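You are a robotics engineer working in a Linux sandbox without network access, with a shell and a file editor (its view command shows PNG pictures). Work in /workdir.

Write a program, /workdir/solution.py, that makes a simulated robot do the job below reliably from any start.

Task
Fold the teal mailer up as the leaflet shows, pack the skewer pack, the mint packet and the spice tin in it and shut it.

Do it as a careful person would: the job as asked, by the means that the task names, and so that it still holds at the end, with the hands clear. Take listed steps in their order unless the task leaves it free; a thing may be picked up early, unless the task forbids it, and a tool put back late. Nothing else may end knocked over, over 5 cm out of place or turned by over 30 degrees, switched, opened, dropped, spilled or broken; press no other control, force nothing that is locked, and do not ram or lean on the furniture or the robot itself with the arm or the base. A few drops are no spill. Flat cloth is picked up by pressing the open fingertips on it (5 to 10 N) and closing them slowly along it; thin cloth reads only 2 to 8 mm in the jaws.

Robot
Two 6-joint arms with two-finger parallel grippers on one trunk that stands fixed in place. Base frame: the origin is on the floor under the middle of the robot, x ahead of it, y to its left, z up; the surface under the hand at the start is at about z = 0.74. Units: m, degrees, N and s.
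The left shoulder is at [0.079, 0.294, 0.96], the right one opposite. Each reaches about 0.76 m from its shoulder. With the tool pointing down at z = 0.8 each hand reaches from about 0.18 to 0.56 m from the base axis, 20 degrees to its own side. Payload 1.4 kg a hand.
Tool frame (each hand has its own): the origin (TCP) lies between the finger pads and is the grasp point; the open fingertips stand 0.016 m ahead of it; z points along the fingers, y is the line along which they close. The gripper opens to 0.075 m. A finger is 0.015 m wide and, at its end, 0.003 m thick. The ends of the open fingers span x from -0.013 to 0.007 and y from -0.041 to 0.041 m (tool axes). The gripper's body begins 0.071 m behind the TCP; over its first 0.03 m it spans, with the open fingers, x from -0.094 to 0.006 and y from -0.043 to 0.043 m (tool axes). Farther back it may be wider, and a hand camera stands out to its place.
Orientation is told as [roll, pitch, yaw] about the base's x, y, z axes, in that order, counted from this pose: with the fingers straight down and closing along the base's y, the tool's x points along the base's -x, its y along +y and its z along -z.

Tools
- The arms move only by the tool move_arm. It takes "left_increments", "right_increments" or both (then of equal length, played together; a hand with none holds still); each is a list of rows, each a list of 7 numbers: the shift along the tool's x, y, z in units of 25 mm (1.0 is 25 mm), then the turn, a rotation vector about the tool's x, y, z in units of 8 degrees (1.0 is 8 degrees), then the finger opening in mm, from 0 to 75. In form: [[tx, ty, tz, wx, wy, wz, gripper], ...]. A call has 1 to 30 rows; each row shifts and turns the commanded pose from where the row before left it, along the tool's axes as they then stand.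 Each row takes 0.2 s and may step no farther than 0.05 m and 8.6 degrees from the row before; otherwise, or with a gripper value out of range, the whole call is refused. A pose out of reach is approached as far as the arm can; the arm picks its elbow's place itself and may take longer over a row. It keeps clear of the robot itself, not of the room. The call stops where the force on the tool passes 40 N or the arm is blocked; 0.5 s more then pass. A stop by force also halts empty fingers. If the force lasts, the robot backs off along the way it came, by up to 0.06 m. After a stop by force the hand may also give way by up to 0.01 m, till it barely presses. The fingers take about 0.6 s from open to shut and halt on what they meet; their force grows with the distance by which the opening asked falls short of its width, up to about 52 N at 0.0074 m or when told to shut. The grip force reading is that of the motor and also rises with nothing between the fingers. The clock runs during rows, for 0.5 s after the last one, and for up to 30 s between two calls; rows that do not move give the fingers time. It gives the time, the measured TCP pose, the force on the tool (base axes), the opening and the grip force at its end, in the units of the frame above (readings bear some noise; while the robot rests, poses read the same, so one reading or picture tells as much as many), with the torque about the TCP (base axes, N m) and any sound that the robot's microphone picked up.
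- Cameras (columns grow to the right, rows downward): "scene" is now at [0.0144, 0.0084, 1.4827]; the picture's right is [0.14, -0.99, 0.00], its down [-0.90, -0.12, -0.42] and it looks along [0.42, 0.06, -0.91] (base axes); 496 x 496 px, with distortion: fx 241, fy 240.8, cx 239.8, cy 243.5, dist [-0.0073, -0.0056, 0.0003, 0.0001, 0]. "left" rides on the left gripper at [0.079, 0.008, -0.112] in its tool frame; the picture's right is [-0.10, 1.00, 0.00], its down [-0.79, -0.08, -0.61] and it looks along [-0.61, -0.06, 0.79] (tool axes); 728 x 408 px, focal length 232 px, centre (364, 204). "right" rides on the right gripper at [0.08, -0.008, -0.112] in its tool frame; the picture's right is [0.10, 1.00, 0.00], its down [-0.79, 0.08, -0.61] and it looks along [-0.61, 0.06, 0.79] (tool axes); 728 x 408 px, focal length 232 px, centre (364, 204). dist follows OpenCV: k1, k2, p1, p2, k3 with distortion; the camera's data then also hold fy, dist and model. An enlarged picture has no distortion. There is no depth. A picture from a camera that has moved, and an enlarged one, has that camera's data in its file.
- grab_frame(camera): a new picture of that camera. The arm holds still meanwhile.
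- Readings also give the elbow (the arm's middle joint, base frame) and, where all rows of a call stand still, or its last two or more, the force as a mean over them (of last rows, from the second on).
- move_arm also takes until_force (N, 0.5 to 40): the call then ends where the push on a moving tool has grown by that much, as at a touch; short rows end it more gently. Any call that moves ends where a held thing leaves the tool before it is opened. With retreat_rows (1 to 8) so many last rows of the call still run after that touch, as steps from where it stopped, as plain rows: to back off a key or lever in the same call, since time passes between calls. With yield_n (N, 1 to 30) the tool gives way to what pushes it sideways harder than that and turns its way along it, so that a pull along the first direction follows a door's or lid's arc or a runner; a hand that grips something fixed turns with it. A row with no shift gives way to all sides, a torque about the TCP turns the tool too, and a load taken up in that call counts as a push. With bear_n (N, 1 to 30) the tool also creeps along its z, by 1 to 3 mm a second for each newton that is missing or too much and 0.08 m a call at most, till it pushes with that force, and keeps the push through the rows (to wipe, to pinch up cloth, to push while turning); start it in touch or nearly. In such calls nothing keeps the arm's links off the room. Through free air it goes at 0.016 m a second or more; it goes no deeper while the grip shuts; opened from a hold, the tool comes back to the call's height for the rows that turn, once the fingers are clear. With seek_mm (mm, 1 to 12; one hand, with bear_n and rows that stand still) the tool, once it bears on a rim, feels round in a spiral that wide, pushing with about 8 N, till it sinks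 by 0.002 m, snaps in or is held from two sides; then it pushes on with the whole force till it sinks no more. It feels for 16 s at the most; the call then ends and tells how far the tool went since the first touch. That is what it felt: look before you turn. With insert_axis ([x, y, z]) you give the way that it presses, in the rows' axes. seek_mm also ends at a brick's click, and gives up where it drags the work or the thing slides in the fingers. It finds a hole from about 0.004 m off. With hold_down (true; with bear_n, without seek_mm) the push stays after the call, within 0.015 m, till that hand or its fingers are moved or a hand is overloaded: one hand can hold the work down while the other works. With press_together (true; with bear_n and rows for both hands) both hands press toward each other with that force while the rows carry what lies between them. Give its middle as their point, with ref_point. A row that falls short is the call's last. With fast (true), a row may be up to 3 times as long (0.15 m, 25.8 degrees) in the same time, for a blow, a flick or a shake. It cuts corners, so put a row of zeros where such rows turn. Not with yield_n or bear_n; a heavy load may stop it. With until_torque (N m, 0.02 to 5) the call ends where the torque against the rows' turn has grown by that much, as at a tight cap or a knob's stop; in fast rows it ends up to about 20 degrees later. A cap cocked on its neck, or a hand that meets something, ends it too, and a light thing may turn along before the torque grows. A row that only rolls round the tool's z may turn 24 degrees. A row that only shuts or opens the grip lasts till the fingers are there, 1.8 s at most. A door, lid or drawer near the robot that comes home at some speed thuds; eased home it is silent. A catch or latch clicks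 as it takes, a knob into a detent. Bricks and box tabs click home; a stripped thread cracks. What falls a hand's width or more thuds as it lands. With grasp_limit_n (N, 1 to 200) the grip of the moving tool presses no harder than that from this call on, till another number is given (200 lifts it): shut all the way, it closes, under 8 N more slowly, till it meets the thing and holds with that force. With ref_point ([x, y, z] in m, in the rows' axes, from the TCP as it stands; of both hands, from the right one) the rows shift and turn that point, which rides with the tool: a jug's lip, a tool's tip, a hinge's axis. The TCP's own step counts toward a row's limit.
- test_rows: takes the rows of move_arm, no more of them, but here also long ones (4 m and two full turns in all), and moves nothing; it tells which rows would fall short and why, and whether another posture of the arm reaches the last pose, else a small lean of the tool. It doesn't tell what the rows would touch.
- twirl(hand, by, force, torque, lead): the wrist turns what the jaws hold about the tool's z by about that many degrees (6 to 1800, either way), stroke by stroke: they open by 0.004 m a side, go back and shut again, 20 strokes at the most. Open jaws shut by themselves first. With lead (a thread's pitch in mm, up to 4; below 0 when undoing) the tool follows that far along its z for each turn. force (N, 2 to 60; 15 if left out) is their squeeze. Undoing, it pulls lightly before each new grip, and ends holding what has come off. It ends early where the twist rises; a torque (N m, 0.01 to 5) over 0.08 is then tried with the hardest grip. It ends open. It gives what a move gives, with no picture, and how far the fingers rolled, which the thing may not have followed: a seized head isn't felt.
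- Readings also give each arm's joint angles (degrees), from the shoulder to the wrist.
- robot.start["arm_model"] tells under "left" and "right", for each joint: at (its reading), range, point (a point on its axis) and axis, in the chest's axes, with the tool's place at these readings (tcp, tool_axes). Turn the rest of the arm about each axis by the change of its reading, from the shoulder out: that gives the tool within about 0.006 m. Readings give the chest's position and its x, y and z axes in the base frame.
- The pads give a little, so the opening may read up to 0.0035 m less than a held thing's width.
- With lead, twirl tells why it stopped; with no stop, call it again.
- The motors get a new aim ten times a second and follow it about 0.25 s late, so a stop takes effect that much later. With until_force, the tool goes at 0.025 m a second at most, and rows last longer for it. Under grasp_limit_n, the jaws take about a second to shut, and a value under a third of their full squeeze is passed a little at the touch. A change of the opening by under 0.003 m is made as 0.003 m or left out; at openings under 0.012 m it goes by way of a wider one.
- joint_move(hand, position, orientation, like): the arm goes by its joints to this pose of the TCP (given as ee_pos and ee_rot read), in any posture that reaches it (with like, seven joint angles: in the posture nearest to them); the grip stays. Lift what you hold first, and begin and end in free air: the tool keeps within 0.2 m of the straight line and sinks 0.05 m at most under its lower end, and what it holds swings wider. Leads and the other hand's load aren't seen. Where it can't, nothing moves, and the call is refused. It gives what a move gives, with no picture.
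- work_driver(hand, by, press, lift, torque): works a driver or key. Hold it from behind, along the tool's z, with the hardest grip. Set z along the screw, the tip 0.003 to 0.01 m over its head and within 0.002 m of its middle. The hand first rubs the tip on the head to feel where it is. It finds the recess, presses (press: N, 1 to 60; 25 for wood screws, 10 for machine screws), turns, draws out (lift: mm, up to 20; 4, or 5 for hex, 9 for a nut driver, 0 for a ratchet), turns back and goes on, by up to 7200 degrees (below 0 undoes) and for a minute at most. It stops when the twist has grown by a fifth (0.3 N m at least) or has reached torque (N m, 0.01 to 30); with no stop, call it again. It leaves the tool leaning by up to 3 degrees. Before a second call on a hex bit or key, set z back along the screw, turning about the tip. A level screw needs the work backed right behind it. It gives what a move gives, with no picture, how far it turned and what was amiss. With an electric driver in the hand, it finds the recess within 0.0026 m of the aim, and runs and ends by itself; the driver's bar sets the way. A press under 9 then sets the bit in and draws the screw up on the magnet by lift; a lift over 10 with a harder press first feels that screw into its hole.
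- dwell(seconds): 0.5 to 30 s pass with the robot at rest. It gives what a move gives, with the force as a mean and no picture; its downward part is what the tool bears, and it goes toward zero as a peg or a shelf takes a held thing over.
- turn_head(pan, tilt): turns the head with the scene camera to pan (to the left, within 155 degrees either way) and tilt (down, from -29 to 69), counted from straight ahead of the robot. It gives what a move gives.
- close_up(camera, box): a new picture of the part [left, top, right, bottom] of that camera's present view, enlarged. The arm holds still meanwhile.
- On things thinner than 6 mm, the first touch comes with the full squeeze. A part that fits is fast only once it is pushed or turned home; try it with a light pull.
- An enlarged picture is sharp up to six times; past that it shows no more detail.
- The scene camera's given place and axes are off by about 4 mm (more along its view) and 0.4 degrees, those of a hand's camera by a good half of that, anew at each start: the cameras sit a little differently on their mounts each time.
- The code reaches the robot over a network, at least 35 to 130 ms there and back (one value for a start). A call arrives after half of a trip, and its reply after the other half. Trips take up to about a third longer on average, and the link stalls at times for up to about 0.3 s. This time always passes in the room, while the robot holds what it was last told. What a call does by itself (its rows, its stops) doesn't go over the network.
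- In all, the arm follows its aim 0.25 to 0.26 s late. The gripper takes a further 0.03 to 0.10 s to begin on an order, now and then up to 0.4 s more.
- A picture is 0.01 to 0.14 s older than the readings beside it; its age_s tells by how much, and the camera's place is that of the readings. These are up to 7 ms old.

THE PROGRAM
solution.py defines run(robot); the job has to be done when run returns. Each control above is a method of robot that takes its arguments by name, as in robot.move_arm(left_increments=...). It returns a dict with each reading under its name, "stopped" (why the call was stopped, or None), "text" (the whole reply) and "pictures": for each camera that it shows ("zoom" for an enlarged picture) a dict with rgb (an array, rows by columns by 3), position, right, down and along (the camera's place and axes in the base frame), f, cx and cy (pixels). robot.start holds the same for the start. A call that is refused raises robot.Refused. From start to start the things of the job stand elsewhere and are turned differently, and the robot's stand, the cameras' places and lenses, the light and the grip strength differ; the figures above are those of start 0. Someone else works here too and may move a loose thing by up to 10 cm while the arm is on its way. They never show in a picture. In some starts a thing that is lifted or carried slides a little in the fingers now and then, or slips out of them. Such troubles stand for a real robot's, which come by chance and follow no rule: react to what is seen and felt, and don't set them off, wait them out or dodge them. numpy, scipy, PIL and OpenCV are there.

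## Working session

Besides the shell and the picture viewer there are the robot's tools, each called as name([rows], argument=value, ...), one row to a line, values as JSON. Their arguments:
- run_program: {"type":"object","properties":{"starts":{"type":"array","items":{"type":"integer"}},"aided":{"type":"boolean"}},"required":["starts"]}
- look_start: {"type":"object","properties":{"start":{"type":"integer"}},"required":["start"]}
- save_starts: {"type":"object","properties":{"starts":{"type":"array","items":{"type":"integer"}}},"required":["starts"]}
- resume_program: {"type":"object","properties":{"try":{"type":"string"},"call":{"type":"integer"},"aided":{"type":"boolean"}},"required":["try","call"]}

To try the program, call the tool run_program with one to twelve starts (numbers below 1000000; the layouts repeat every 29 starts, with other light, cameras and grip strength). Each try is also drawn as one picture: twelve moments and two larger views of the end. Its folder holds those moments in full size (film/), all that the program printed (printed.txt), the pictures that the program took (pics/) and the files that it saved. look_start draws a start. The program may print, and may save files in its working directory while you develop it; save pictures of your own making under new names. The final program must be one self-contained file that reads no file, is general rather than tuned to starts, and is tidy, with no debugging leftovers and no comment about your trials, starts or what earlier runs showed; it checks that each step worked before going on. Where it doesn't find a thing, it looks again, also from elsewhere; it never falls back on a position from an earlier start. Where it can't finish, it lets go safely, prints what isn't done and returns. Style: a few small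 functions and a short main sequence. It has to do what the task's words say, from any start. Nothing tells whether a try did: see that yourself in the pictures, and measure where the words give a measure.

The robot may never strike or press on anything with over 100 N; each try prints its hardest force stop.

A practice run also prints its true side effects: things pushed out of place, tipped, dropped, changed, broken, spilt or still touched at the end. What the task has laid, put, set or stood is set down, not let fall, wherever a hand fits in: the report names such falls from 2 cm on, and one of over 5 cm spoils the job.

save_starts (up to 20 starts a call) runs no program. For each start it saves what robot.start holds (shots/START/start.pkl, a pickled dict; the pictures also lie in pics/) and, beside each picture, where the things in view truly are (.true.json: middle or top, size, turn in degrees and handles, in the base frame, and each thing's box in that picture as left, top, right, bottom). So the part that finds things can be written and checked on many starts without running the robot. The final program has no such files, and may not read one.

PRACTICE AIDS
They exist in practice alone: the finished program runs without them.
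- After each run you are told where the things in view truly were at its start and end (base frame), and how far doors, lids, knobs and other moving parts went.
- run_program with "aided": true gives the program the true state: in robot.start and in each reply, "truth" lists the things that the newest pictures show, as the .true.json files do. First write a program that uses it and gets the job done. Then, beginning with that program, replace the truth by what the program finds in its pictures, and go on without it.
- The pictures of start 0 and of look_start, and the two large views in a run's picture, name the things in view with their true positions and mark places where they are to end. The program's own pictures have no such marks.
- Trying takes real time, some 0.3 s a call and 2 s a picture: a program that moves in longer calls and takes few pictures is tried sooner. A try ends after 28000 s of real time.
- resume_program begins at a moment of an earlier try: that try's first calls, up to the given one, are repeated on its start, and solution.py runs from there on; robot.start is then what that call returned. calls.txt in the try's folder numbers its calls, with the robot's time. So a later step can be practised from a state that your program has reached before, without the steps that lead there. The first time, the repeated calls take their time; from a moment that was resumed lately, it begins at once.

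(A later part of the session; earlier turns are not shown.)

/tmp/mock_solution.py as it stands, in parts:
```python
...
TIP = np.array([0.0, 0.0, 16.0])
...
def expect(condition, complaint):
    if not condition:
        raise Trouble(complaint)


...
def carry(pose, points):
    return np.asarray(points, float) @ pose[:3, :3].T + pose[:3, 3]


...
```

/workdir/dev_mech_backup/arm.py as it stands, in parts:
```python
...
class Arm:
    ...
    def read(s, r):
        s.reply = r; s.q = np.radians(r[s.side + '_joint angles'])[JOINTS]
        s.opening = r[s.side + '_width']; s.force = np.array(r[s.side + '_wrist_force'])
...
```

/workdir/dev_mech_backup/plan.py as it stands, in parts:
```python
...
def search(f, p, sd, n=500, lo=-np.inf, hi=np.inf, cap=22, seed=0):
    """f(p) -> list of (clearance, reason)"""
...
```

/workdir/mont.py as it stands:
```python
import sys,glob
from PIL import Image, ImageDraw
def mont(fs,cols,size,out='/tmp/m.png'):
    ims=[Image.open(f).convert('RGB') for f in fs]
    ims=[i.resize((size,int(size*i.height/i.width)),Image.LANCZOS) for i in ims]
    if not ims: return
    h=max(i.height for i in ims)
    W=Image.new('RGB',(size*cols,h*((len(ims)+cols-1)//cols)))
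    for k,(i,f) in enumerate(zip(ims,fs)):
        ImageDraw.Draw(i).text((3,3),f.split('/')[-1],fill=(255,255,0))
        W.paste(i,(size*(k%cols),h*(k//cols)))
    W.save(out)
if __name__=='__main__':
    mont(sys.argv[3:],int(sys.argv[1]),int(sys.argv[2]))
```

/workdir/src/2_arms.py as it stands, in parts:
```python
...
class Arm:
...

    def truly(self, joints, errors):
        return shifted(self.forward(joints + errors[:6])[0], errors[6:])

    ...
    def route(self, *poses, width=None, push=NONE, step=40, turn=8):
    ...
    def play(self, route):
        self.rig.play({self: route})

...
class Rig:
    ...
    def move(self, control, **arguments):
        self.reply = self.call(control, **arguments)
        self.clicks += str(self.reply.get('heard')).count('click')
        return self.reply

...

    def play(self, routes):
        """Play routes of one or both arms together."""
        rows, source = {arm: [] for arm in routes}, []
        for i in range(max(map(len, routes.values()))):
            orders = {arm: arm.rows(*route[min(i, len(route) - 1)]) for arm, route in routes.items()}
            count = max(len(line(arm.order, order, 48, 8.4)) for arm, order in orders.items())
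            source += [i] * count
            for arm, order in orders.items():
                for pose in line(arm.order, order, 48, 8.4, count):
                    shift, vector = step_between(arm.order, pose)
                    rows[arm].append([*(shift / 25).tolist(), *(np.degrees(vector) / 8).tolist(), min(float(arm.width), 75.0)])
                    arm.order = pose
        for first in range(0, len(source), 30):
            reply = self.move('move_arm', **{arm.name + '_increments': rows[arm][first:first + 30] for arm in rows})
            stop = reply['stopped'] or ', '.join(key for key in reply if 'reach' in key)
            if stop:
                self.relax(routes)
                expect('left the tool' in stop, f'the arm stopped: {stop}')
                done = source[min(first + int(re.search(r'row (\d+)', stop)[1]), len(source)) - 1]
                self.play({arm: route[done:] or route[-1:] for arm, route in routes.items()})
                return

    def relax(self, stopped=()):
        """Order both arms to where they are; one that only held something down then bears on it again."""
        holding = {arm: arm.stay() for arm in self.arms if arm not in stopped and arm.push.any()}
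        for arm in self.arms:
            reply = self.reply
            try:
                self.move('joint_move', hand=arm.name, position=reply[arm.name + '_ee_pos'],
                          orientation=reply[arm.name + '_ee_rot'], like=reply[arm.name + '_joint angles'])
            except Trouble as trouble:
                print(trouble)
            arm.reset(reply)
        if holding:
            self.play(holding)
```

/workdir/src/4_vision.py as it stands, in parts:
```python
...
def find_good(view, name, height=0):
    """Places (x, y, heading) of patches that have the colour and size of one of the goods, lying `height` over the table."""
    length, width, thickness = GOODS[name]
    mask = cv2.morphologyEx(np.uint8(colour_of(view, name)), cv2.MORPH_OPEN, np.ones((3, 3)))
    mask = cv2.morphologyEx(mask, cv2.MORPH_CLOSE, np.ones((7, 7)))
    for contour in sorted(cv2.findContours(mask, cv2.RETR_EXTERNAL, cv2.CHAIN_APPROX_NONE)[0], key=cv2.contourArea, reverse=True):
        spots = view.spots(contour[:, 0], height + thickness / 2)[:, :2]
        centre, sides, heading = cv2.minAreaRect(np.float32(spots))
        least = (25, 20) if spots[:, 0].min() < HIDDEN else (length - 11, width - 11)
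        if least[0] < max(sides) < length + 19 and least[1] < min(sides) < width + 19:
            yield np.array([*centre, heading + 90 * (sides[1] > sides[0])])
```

```bash
cd /workdir && cat src/8_pack.py src/9_run.py; cat m.sh; cat dev/mockhooks.py; cat dev/x2.py | head -5
```

```text
# ---------------------------------------------------------------- packing and shutting

def gripping(point, heading, cant=0):
    """The pose that holds a flat thing by its long sides, canted about its length."""
    point = np.asarray(point, float)
    return hinged(point, np.radians(cant) * level(heading)) @ tool(point, *leaning(heading, 20, 0))


def bed_of(name):
    """The height in the mailer of what one of the goods is laid on."""
    return CARD + sum(GOODS[other][2] for other in list(GOODS)[:list(GOODS).index(name)])


def over_bed(job, arm, name, u, v, height):
    """The grip on one of the goods over the mailer, canted so that the wrist clears the lid."""
    return gripping(job.box.point((u, v, bed_of(name) + 5 + height)), job.box.place[2] - 81 * arm.side, 8 * arm.side)


def take(arm, name, pose, width):
    arm.reach(shifted(pose, 22 * UP), width=width)
    arm.reach(pose, step=6)
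    arm.grip(0, 20)
    arm.fetched = pose
    expect(abs(arm.opening - GOODS[name][1]) < 5, f'the fingers missed the {name}')


def set_down(job, arm, name):
    above = 96 - bed_of(name)
    arm.reach(over_bed(job, arm, name, 0, 0, 10), step=10)
    expect(abs(arm.opening - GOODS[name][1]) < 5, f'the {name} has slipped')
    arm.go(over_bed(job, arm, name, 0, 0, -1), push=-UP, step=3)
    arm.fetched = None
    arm.grip(GOODS[name][1] + 9)
    arm.go(over_bed(job, arm, name, 0, 0, above), over_bed(job, arm, name, -15, 230 * arm.side, above + 20), step=25)
    job.stand_back()


def lies_in_box(job, name):
    """The (u, v) at which one of the goods lies in the mailer, or None."""
    box = job.look()
    for place in find_good(job.zoom(box.corners('base'), 12), name, bed_of(name)):
        spot = box.local([*place[:2], TABLE])[:2]
        if (np.abs(spot) < [45, 70]).all():
            return spot


def fetch(job, name):
    """Carry one of the goods low over the table, then over a side wall into the mailer."""
    arm = park(job, name, stencil([job.box.point([(-150, -180, 0), (-150, 180, 0), (150, 180, 0), (150, -180, 0)])]))
    place, above = job.goods[name], 96 - bed_of(name)
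    natural = outward(arm, place)[1] - 15 * arm.side
    start = np.array([*place[:2], TABLE + 5, natural + wrapped(place[2] - natural, 180)])
    end = np.array([*job.box.point((-15, 225 * arm.side, 42)), job.box.place[2] - 81 * arm.side])
    pick, arm.width = gripping(start[:3], start[3]), 75
    arm.play(arm.swing(arm.solve(shifted(pick, 80 * UP), NEUTRAL)))
    take(arm, name, pick, 75)
    arm.go(*(gripping(row[:3], row[3]) for row in np.linspace(start + [0, 0, 34, 0], end, 4)), step=25, turn=6)
    expect(abs(arm.opening - GOODS[name][1]) < 5, f'the {name} has slipped')
    job.look()
    arm.go(*(over_bed(job, arm, name, u, v * arm.side, above) for u, v in ((-15, 205), (-8, 60), (0, 0))), step=25, turn=6)
    set_down(job, arm, name)


def pack(job, name):
    """Lay one of the goods lengthwise in the middle of the mailer, on those before it."""
    job.stand_back()
    if lies_in_box(job, name) is None:
        fetch(job, name)
    length, width, _ = GOODS[name]
    for _ in range(3):
        spot, arm = lies_in_box(job, name), job.left
        expect(spot is not None, f'the {name} is not in the mailer')
        if abs(spot[0]) < 12 and abs(spot[1]) < min(84 - length / 2, 20):
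            job.goods.pop(name, None)
            return
        arm.width = width + 16
        arm.play(arm.swing(arm.solve(over_bed(job, arm, name, -15, 230, 110), NEUTRAL)))
        arm.go(over_bed(job, arm, name, *spot, 96 - bed_of(name)))
        take(arm, name, over_bed(job, arm, name, *spot, 1), arm.width)
        set_down(job, arm, name)
    raise Trouble(f'the {name} does not lie in the middle')


def tuck_grip(box, side):
    return box.pinching('tuck', (294, 62 * side), -102 * side, -side)


def take_tuck(job, arm):
    pose = tuck_grip(job.box, arm.side)
    arm.go(drawn_back(pose, 75), width=36)
    arm.reach(drawn_back(pose, 40), pose, step=15)
    arm.pinch('tuck flap')


def fold_tuck(job):
    job.stand_by()
    box, arm = job.look({'lid': 4, 'tuck': 4}), job.right

    def aim(tuck, lid, down):
        return tuck_grip(box.bent({'tuck': tuck, 'lid': lid}), arm.side), 0, -down * UP

    take_tuck(job, arm)
    start = box.angles['tuck']
    arm.follow([(start, box.angles['lid'], 0), (start + 15, 4, 6), (104, 3, 6)], aim, [5, 2, 2], burst=6)
    job.wait(6)
    arm.follow([(104, 3, 6), (58, 1, 6)], aim, 6)
    arm.let_go(80, 36)
    expect(job.expect_bent(12, {'tuck': 56}).angles['tuck'] > 45, 'the tuck flap has not stayed bent')


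WING = [(-10, 188, -80, 62, -90, 0), (15, 188, -77, 61, -92, 3), (90, 188, -68, 60, -100, 4),
        (130, 188, -55, 58, -110, 3), (150, 188, -45, 60, -110, 2)]


def fold_wing(job, side):
    arm, holder = job.hands(side)
    take_tuck(job, holder)
    holder.play(holder.stay(-6 * UP))
    job.look()
    push_flap(job, arm, ('wing', side), 139, WING)
    holder.let_go(80, 36)
    expect(job.look({('wing', side): 12}).angles['wing', side] > 84, 'a wing has not stayed in')


def shut_lid(job):
    """Lead the tuck flap in behind the front wall between the open fingers, and press the lid down."""
    arm, box = job.right, job.look()

    def aim(lid, tuck, tilt, width, down):
        point = box.local(box.bent({'lid': lid, 'tuck': tuck}).point((294, 0, 0), 'tuck'))
        return box.hand(point, (0, tilt, -90), finger(width / 2)), width, -down * UP

    tuck = box.angles['tuck']
    keys = [(0, tuck, 50, 52, 0), (3, tuck + 10, 48, 52, 4), (12, 105, 30, 52, 5), (26, 112, 10, 46, 5), (30, 118, 10, 36, 5),
            (45, 118, 22, 36, 3), (58, 118, 33, 36, 2), (67, 114, 40, 39, 2)]
    start = aim(*keys[0])[0]
    arm.go(shifted(start, box.way([-30, -150, 30])), shifted(start, box.way([-20, 0, 30])), width=52)
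    arm.reach(shifted(start, 8 * UP))
    arm.glide(keys, aim)
    for lid, width, force in ((74, 48, 2), (80, 60, 3), (88, 66, 4), (90, 66, 8), (90, 66, 14)):
        point = box.local(box.bent({'lid': lid}).point((226, 0, 0), 'lid'))
        arm.go(box.hand(point, (0, 30, -90), finger(-width / 2)), width=width, push=-force * UP, step=4)
    job.wait(10)
    arm.lift(60)
    job.stand_back()
    job.box = box.bent({'lid': 90, 'tuck': 90, **both('wing', 90)})
    expect(job.look({'lid': 15}).angles['lid'] > 85, 'the lid is not down')


# ---------------------------------------------------------------- the job

STEPS = [('find the blank', survey),
         ('calibrate the arms', calibrate_arms),
         ('make room', make_room),
         ('fold the front wall', fold_front_wall),
         ('fold the back wall', fold_back_wall),
         ('centre the mailer', centre),
         ('fold the left ears', partial(fold_ears, side=1)),
         ('fold the right ears', partial(fold_ears, side=-1)),
         ('square the walls up', square_up),
         ('lock the left wall', partial(fold_side_wall, side=1)),
         ('lock the right wall', partial(fold_side_wall, side=-1)),
         *((f'pack the {name}', partial(pack, name=name)) for name in GOODS),
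         ('fold the tuck flap', fold_tuck),
         ('fold the left wing', partial(fold_wing, side=1)),
         ('fold the right wing', partial(fold_wing, side=-1)),
         ('shut the lid', shut_lid)]


def retreat(job):
    """Let go of whatever the hands touch and take them away, last the one that holds the mailer down."""
    with suppress(Trouble):
        job.relax()
    for arm in sorted(job.arms, key=lambda arm: -arm.push[2] * (arm.width == 0)):
        with suppress(Trouble):
            arm.grip(min(75, arm.opening + 20))
            arm.go(drawn_back(arm.goal, 40), step=20)
        with suppress(Trouble):
            arm.lift(70)
    with suppress(Trouble):
        job.stand_back()


def carry_out(job, step):
    for _ in range(TRIES):
        try:
            step(job)
            return True
        except Trouble as trouble:
            print(trouble)
            retreat(job)
    return False


TRIES = 1


def run(robot):
    job = Job(robot)
    for number, (_, step) in enumerate(STEPS):
        if not carry_out(job, step):
            print('Not done:', ', '.join(what for what, _ in STEPS[number:]))
            return
    print('The mailer is folded, packed and shut.')
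#!/bin/bash
# [PLACE='[420,0,0]'] [ONLY=1] ./m.sh [start] : dry run of src on the mock
cd /workdir; cat src/*.py > /tmp/mock_solution.py; python3 dev/mock2.py "$@" 2>&1 | tail -${T:-40} | cut -c1-200
TRUE=[None]; ONLY=os.environ.get('ONLY'); FROM=os.environ.get('FROM'); PLACE=os.environ.get('PLACE'); STROKES=[]
def _survey(job):
    T=r.things; m=T['teal mailer']; job.box=TRUE[0]=Mailer([1000*m['centre'][0],1000*m['centre'][1],wrapped(m['yaw']+90)])
    job.goods={k:np.array([1000*T[k]['centre'][0],1000*T[k]['centre'][1],T[k]['yaw']+(90 if k!='x' else 0)]) for k in GOODS}
    v=View(r.start['pictures']['scene']); w=np.uint8(v.chart(v.wood)>.5); w=cv2.morphologyEx(w,cv2.MORPH_OPEN,np.ones((15,15)))
    k,L,st,_=cv2.connectedComponentsWithStats(w); keep=[i for i in range(1,k) if st[i,4]>500 and st[i,0]<330]; P=CHART[np.isin(L,keep)]
    lo,hi=P.min(0),P.max(0); lo[1]=min(lo[1],hi[1]-1190); job.edge=lo[0]+8; job.table=((CHART>=lo)&(CHART<=hi)).all(-1)&(CHART[...,0]>job.edge)
    x=pickle.load(open('/workdir/dev/leaflets.pkl','rb'))[n][0]
    job.table&=stencil([carry(frame([10*x[0],10*x[1],0],turning(np.radians(x[2])*UP)),[(-97,-210,0),(-97,210,0),(400,210,0),(400,-210,0)])])==0
    job.stand_back(); globals()['JOB']=job
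def _look(job,loose=(),guesses=0):
    if END[0] is not None: job.box=END[0]; END[0]=None
    TRUE[0]=job.box; return job.box
END=[None]; _ls=longest_stroke
def longest_stroke(job,way):
    t=_ls(job,way); END[0]=way[len(t[job.left])-1]; return t
INBOX={}
def lies_in_box(job,name):
    INBOX[name]=INBOX.get(name,-1)+1
    return [None,np.array([3,9.]),np.zeros(2)][INBOX[name]]
def _find(job,name): return job.goods[name]
Job.look=_look; Job.find=_find; Job.picture=lambda job,c:None
_slide=slide
def slide(job,tracks):
    _slide(job,tracks); P=list(tracks.values())
    if len(P)==1:
        k=min(job.goods,key=lambda k:np.linalg.norm(job.goods[k][:2]-P[0][0,:2])); job.goods[k]=job.goods[k]+[*(P[0][-1]-P[0][0])[:2],0]; STROKES.append(f'{k[:4]}>{job.goods[k][:2].round()}')
    else: os.environ.get('V') and print([t[[0,-1],:2].round().tolist() for t in P]); STROKES.append(f's{len(P[0])}/{np.linalg.norm(P[0][0]-P[1][0]):.0f}/{max(outward(a,t)[0].max() for a,t in tracks.items()):.0f}')
_way=way_to
def way_to(job,place):
    w=_way(job,place); c=clash(footprint(*w[1:]),obstacles(job))
    if c: STROKES.append(f'CLASH{c}')
    return w
calibrate=lambda *a:None
_grip=Arm.grip
def grip(a,width,limit=200):
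    _grip(a,width,limit)
    if limit<200: HELD[0]=GOODS.get(sys._getframe(1).f_locals.get('name'),(0,0))[1]
    else: HELD[0]=0
Arm.grip=grip; HELD=[0]; Arm.opening=property(lambda a:max(HELD[0],1000*a.rig.reply[a.name+'_width']))
def _jump(job):
    job.box=TRUE[0]=Mailer(eval(PLACE)); job.goods={'skewer pack':np.array([330,-430,0.]),'mint packet':np.array([330,480,20.]),'spice tin':np.array([430,480,100.])}
    if os.environ.get('STATE'): job.box=TRUE[0]=job.box.bent({'front':84,'back':85,**both('front ear',90),**both('back ear',90),('wing',1):12}); job.stand_by()
def _report(job): print(n,'edge',round(job.edge),'at',job.box.place.round(),*STROKES)
STEPS[0]=('survey',_survey)
if PLACE: STEPS[1:3]=[('jump',_jump)]
if ONLY: STEPS[1:]=[STEPS[2]]
STEPS.insert(2 if ONLY or PLACE else 3,('report',_report))
def carry_out(job,step):
    try: step(job)
    except Trouble as t: print('TROUBLE',t); return False
    return True

if os.environ.get('STEPS'): STEPS[3:]=[STEPS[i] for i in eval(os.environ['STEPS'])]

def xslide(job, tracks, forces, width=0, tilt0=None, roll=0, deep=0, step=1, mu=0.55, cage=0):
    poses, routes = {}, {}
    for arm, track in tracks.items():
        far, heading = outward(arm, track)
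```

```bash
cd /workdir && grep -h -o "STOP .*" runs/0[78]*/log.txt | sed 's/[0-9.]\+/N/g' | sort | uniq -c | sort -rn | head; grep -h "refused" runs/0[78]*/printed.txt | cut -c1-260 | sort | uniq -c | head -5; cat /tmp/t1.py | head -40; cat dev/mock2.py | head -70
```

```text
     13 STOP stopped in row N (left hand): the held thing left the tool; the commanded pose is now the measured one
      6 STOP stopped in row N (right hand): the held thing left the tool; the commanded pose is now the measured one
      4 STOP stopped in row N (left hand): the force on the tool passed its limit at N N (the readings are from after the stop); the commanded pose is now the mea
      3 STOP stopped in row N (right hand): the force on the tool passed its limit at N N (the readings are from after the stop); the commanded pose is now the me
      1 STOP stopped in row N (right hand): the arm was blocked (hand on something outside); the commanded pose is now the measured one
      1 STOP stopped in row N (left hand): the arm was blocked; the commanded pose is now the measured one
      3 joint_move was refused: it found no way there; nothing moved
import json,glob,sys
exec(''.join(open(f).read() for f in sorted(glob.glob('/workdir/src/*.py'))))
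def pic(p):
    d=json.load(open(p+'.json')); d['rgb']=cv2.imread(p+'.png')[...,::-1]; return d
out=[]
for p in ('runs/080_start3/pics/619_zoom','runs/080_start24/pics/688_zoom','runs/078_start12/pics/'+sys.argv[1]):
    d=pic(p); v=View(d); m=colour_of(v,'mint packet'); im=d['rgb'].copy(); im[m]=(255,0,255); out.append(im)
    print(list(find_good(v,'mint packet',19)))
cv2.imwrite('/tmp/m.png',cv2.resize(np.hstack(out)[...,::-1],None,fx=.8,fy=.8))
"""dry run of solution.py on an ideal robot: python3 dev/mock2.py [start]"""
import sys, json, pickle, numpy as np, os
os.chdir('/tmp')
MOCK = True
exec(compile(open('/tmp/mock_solution.py').read(), 'solution.py', 'exec'))
n = int(sys.argv[1]) if len(sys.argv) > 1 else 0
exec(open('/workdir/dev/geo2.py').read())
_play = Rig.play; worst = {}; TRACE = {}; BENT = [None]; LOW = []
def where():
    f = sys._getframe(2)
    while f.f_code.co_name in ('go', 'reach', 'play', 'route', '<listcomp>', '<lambda>', '<dictcomp>', 'insist', 'follow', 'press', 'lift', 'ease', 'let_go', 'pinch', 'solve', 'logged', 'together'): f = f.f_back
    return f'{f.f_code.co_name}:{f.f_lineno}<{f.f_back.f_code.co_name}:{f.f_back.f_lineno}'
def _check(g, state, box, key):
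    P = {a: arm_pts(a, q, w) for a, (q, w, f) in state.items()}
    C = {a: arm_pts(a, q + a.forward(q)[1][:3].T @ f / STIFFNESS + np.where(a.drift > 0, FRICTION[0], -FRICTION[1]) * a.drift, w) for a, (q, w, f) in state.items()}
    def note(kind, d, lim, what):
        if d < lim and d < worst.get((key, kind), (9e9,))[0]: worst[key, kind] = (d, what)
    for a, (q, w, f) in state.items(): note('ELBOW', 175 - np.degrees(q[2]), 19, a.name)
    d, a, b = gap(*P.values()); note('arms', d, 20, f'{a}-{b}')
    d, a, b = gap(*C.values()); note('ARMS CMD', d, 12, f'{a}-{b}')
    note('FOREARM CMD', forearm(*C.values()), 45, '')
    for a, parts in C.items():
        X = np.vstack([v for k, v in parts.items() if k != 'l1']); note('TRUNK CMD', np.maximum(np.hypot(X[:, 0], np.maximum(abs(X[:, 1]) - 280, 0)) - 160, X[:, 2] - 920).min(), 22, a.name)
    for a, parts in P.items():
        for k, X in parts.items():
            if box is not None: LOW.append((key, box.local(X[X[:, 2] < TABLE + 24])))
            if k == 'finger': X = X.reshape(2, len(FINGER), 3)[:, FINGER[:, 2] < -25].reshape(-1, 3)
            if k != 'l1': note('table', X[:, 2].min() - 740, 8, a.name + ' ' + k)
            if box is not None and k != 'l1':
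                for nme, panel in PANELS.items():
                    Y = seen_from(box.frame(nme), X); Y = Y[abs(Y[:, 2] - 1.5) < 5]
                    if len(Y) and panel.covers(Y).any(): note(f'hit {nme}', abs(Y[panel.covers(Y), 2] - 1.5).min(), 5, a.name + ' ' + k + f' {box.angles[nme]:.0f}')
def play(g, routes):
    n = max(map(len, routes.values())); key = where()
    for i in sorted({*range(0, n, 2), n - 1}):
        st = {a: routes[a][min(i, len(routes[a]) - 1)] if a in routes else a.stay()[0] for a in g.arms}
        box = globals().get('TRUE', [None])[0]
        for q, _, _ in st.values():
            if q.tobytes() in TRACE and box is not None: box = TRUE[0] = box.bent(TRACE[q.tobytes()])
        os.environ.get('FAST') or _check(g, st, box, key)
    return _play(g, routes)
Rig.play = play
_solve = Arm.solve; _bent = Mailer.bent
def bent(box, angles): BENT[0] = angles; return _bent(box, angles)
Mailer.bent = bent
def solve(a, T, q, *k, **kw):
    try: q = _solve(a, T, q, *k, **kw)
    except Trouble:
        if not (k or kw): print('UNREACHABLE', where(), a.name, T[:3, 3].round(), T[:3, 2].round(2), np.degrees(q).round())
        raise
    if sys._getframe(1).f_code.co_name == 'follow' and BENT[0]: TRACE[q.tobytes()] = BENT[0]
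    BENT[0] = None
    turned = np.degrees(np.linalg.norm(step_between(a.forward(q)[0], T)[1])); key = (where(), 'leaned')
    if turned > 3 and turned > worst.get(key, (0,))[0] and not (k or kw): worst[key] = (turned, a.name + str(np.degrees(q).round()))
    return q
Arm.solve = solve
class Robot:
    Refused = RuntimeError
    def __init__(s):
        s.start = pickle.load(open(f'/workdir/shots/{n}/start.pkl', 'rb')); T = {}
        for c in ('scene', 'left', 'right'):
            for t in json.load(open(f'/workdir/shots/{n}/pics/000_{c}.true.json'))['things']: T[t['name']] = t
        s.things = T; s.r = dict(s.start); s.t = 0; s.rig = Rig(s)
        s.q = {a: a.joints for a in s.rig.arms}; s.qc = dict(s.q); s.cmd = {a: a.order for a in s.rig.arms}
    def move_arm(s, **kw):
        for a in s.rig.arms:
            h = a.name
            for r in kw.get(h + '_increments', []):
                assert np.linalg.norm(r[:3]) <= 2 and np.linalg.norm(r[3:6]) <= 8.6 / 8 and 0 <= r[6] <= 75, r
                s.cmd[a] = s.cmd[a] @ nudge(np.r_[np.array(r[:3]) * 25, np.radians(np.array(r[3:6]) * 8)])
```

```bash
cd /workdir && cp -r src /tmp/src_ctx13 && python3 - <<'E'
import re
def sub(f, a, b):
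    s=open(f).read(); assert s.count(a)==1, (f, a, s.count(a)); open(f,'w').write(s.replace(a,b))
f='src/2_arms.py'
sub(f, '''    def play(self, routes):
        """Play routes of one or both arms together."""
''','''    def play(self, routes, patience=3):
        """Play routes of one or both arms together. They go on after a stop that leaves them on their course."""
''')
sub(f, '''                self.relax(routes)
                expect('left the tool' in stop, f'the arm stopped: {stop}')
                done = source[min(first + int(re.search(r'row (\\d+)', stop)[1]), len(source)) - 1]
                self.play({arm: route[done:] or route[-1:] for arm, route in routes.items()})
                return
''','''                self.relax(routes)
                row = re.search(r'row (\\d+)', stop)
                done = source[min(first + (int(row[1]) if row else 30), len(source)) - 1]
                rest = {arm: route[done:] or route[-1:] for arm, route in routes.items()}
                jolted = 'force' in stop and all(arm.off(route[0][0]) < 25 for arm, route in rest.items())
                expect(patience and (jolted or 'left the tool' in stop), f'the arm stopped: {stop}')
                self.play(rest, patience - 1)
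                return
''')
sub(f, '''    def relax(self, stopped=()):
''','''    def relax(self, stopped):
''')
sub(f, '''            try:
                self.move('joint_move', hand=arm.name, position=reply[arm.name + '_ee_pos'],
                          orientation=reply[arm.name + '_ee_rot'], like=reply[arm.name + '_joint angles'])
            except Trouble as trouble:
                print(trouble)
''','''            with suppress(Trouble):
                self.move('joint_move', hand=arm.name, position=reply[arm.name + '_ee_pos'],
                          orientation=reply[arm.name + '_ee_rot'], like=reply[arm.name + '_joint angles'])
''')
sub(f, '''    def truly(self, joints, errors):
''','''    def off(self, joints):
        """How far the fingertips are from where these joints would put them."""
        return np.linalg.norm(carry(self.pose, TIP) - carry(self.truly(joints, self.errors), TIP))

    def truly(self, joints, errors):
''')

f='src/4_vision.py'
sub(f, '''    mask = cv2.morphologyEx(mask, cv2.MORPH_CLOSE, np.ones((7, 7)))
''','''    mask = np.uint8(binary_fill_holes(cv2.morphologyEx(mask, cv2.MORPH_CLOSE, np.ones((7, 7)))))
    mask = cv2.morphologyEx(mask, cv2.MORPH_OPEN, cv2.getStructuringElement(cv2.MORPH_ELLIPSE, (1 + 2 * int(view.focal / 110),) * 2))
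''')
E
cat > /tmp/t2.py <<'E'
import json,glob,sys,os
def load(d):
    g={}; exec(''.join(open(f).read() for f in sorted(glob.glob(d+'/*.py'))),g); return g
import cv2,numpy as np
A,B=load('/tmp/src_ctx13'),load('/workdir/src')
def pic(p):
    d=json.load(open(p+'.json')); d['rgb']=cv2.imread(p+'.png')[...,::-1]; return d
np.set_printoptions(precision=0,suppress=True)
n=0;D=[]
for p in sorted(glob.glob('runs/080_start*/pics/*_zoom.png')+glob.glob('runs/078_start*/pics/*_zoom.png')):
    d=pic(p[:-4]); v=A['View'](d)
    for name in A['GOODS']:
        h=A['bed_of'](name) if d['f']>1500 and int(os.path.basename(p)[:3])>450 else 0
        a=list(A['find_good'](v,name,h)); b=list(B['find_good'](v,name,h)); n+=1
        if len(a)!=len(b): print(p[5:],round(d['f']),name,a,b)
        elif a: D.append(np.r_[np.abs(a[0]-b[0])[:2],abs(A['wrapped']((a[0]-b[0])[2],180))])
D=np.array(D); print(n,len(D),np.percentile(D,[50,90,99,100],axis=0).round(1).tolist())
E
python3 /tmp/t2.py 2>&1 | cut -c1-170 | tail -40
```

```text
078_start12/pics/677_zoom.png 933 mint packet [array([414.,  22.,  75.])] []
078_start12/pics/678_zoom.png 1457 mint packet [array([431.,  15., 101.])] []
078_start12/pics/680_zoom.png 933 mint packet [array([414.,  22.,  75.])] []
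078_start12/pics/697_zoom.png 933 mint packet [array([412.,  23.,  75.])] []
078_start12/pics/706_zoom.png 933 mint packet [array([412.,  22.,  76.])] []
078_start12/pics/727_zoom.png 1096 mint packet [array([413.,  23.,  76.])] []
078_start12/pics/737_zoom.png 1096 mint packet [array([414.,  25.,  75.])] []
078_start12/pics/758_zoom.png 1262 mint packet [array([428.,  18.,  98.])] []
078_start12/pics/759_zoom.png 1274 mint packet [array([428.,  18., 100.])] []
080_start24/pics/687_zoom.png 914 mint packet [] [array([417., -12.,  98.])]
080_start24/pics/688_zoom.png 1416 mint packet [] [array([416., -12.,  98.])]
080_start3/pics/618_zoom.png 898 mint packet [] [array([441.,  -3.,  97.])]
080_start3/pics/619_zoom.png 1372 mint packet [] [array([441.,  -3.,  97.])]
1611 619 [[0.0, 0.0, 0.0], [0.4, 0.5, 0.3], [0.7, 1.4, 1.2], [2.8, 3.0, 4.4]]
```

```bash
cd /workdir && ls runs/078_start12/pics/ | grep zoom.png | tr '\n' ' ' | cut -c1-900; grep -n "STEP" runs/078_start12/log.txt; python3 mont.py 3 400 runs/078_start12/pics/678_zoom.png runs/080_start24/pics/688_zoom.png runs/080_start3/pics/619_zoom.png
```

```text
444_zoom.png 523_zoom.png 531_zoom.png 540_zoom.png 591_zoom.png 593_zoom.png 594_zoom.png 595_zoom.png 610_zoom.png 618_zoom.png 619_zoom.png 621_zoom.png 622_zoom.png 623_zoom.png 636_zoom.png 646_zoom.png 647_zoom.png 649_zoom.png 650_zoom.png 651_zoom.png 666_zoom.png 677_zoom.png 678_zoom.png 680_zoom.png 697_zoom.png 706_zoom.png 727_zoom.png 737_zoom.png 758_zoom.png 759_zoom.png 784_zoom.png 785_zoom.png 786_zoom.png 
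1:560 STEP 9 lock the left wall
102:691 STEP 10 lock the right wall
169:782 STEP 11 pack the skewer pack
194:829 STEP 12 pack the mint packet
219:868 STEP 13 pack the spice tin
247:912 STEP 14 fold the tuck flap
266:944 STEP 15 fold the left wing
297:985 STEP 16 fold the right wing
328:1033 STEP 17 shut the lid
```

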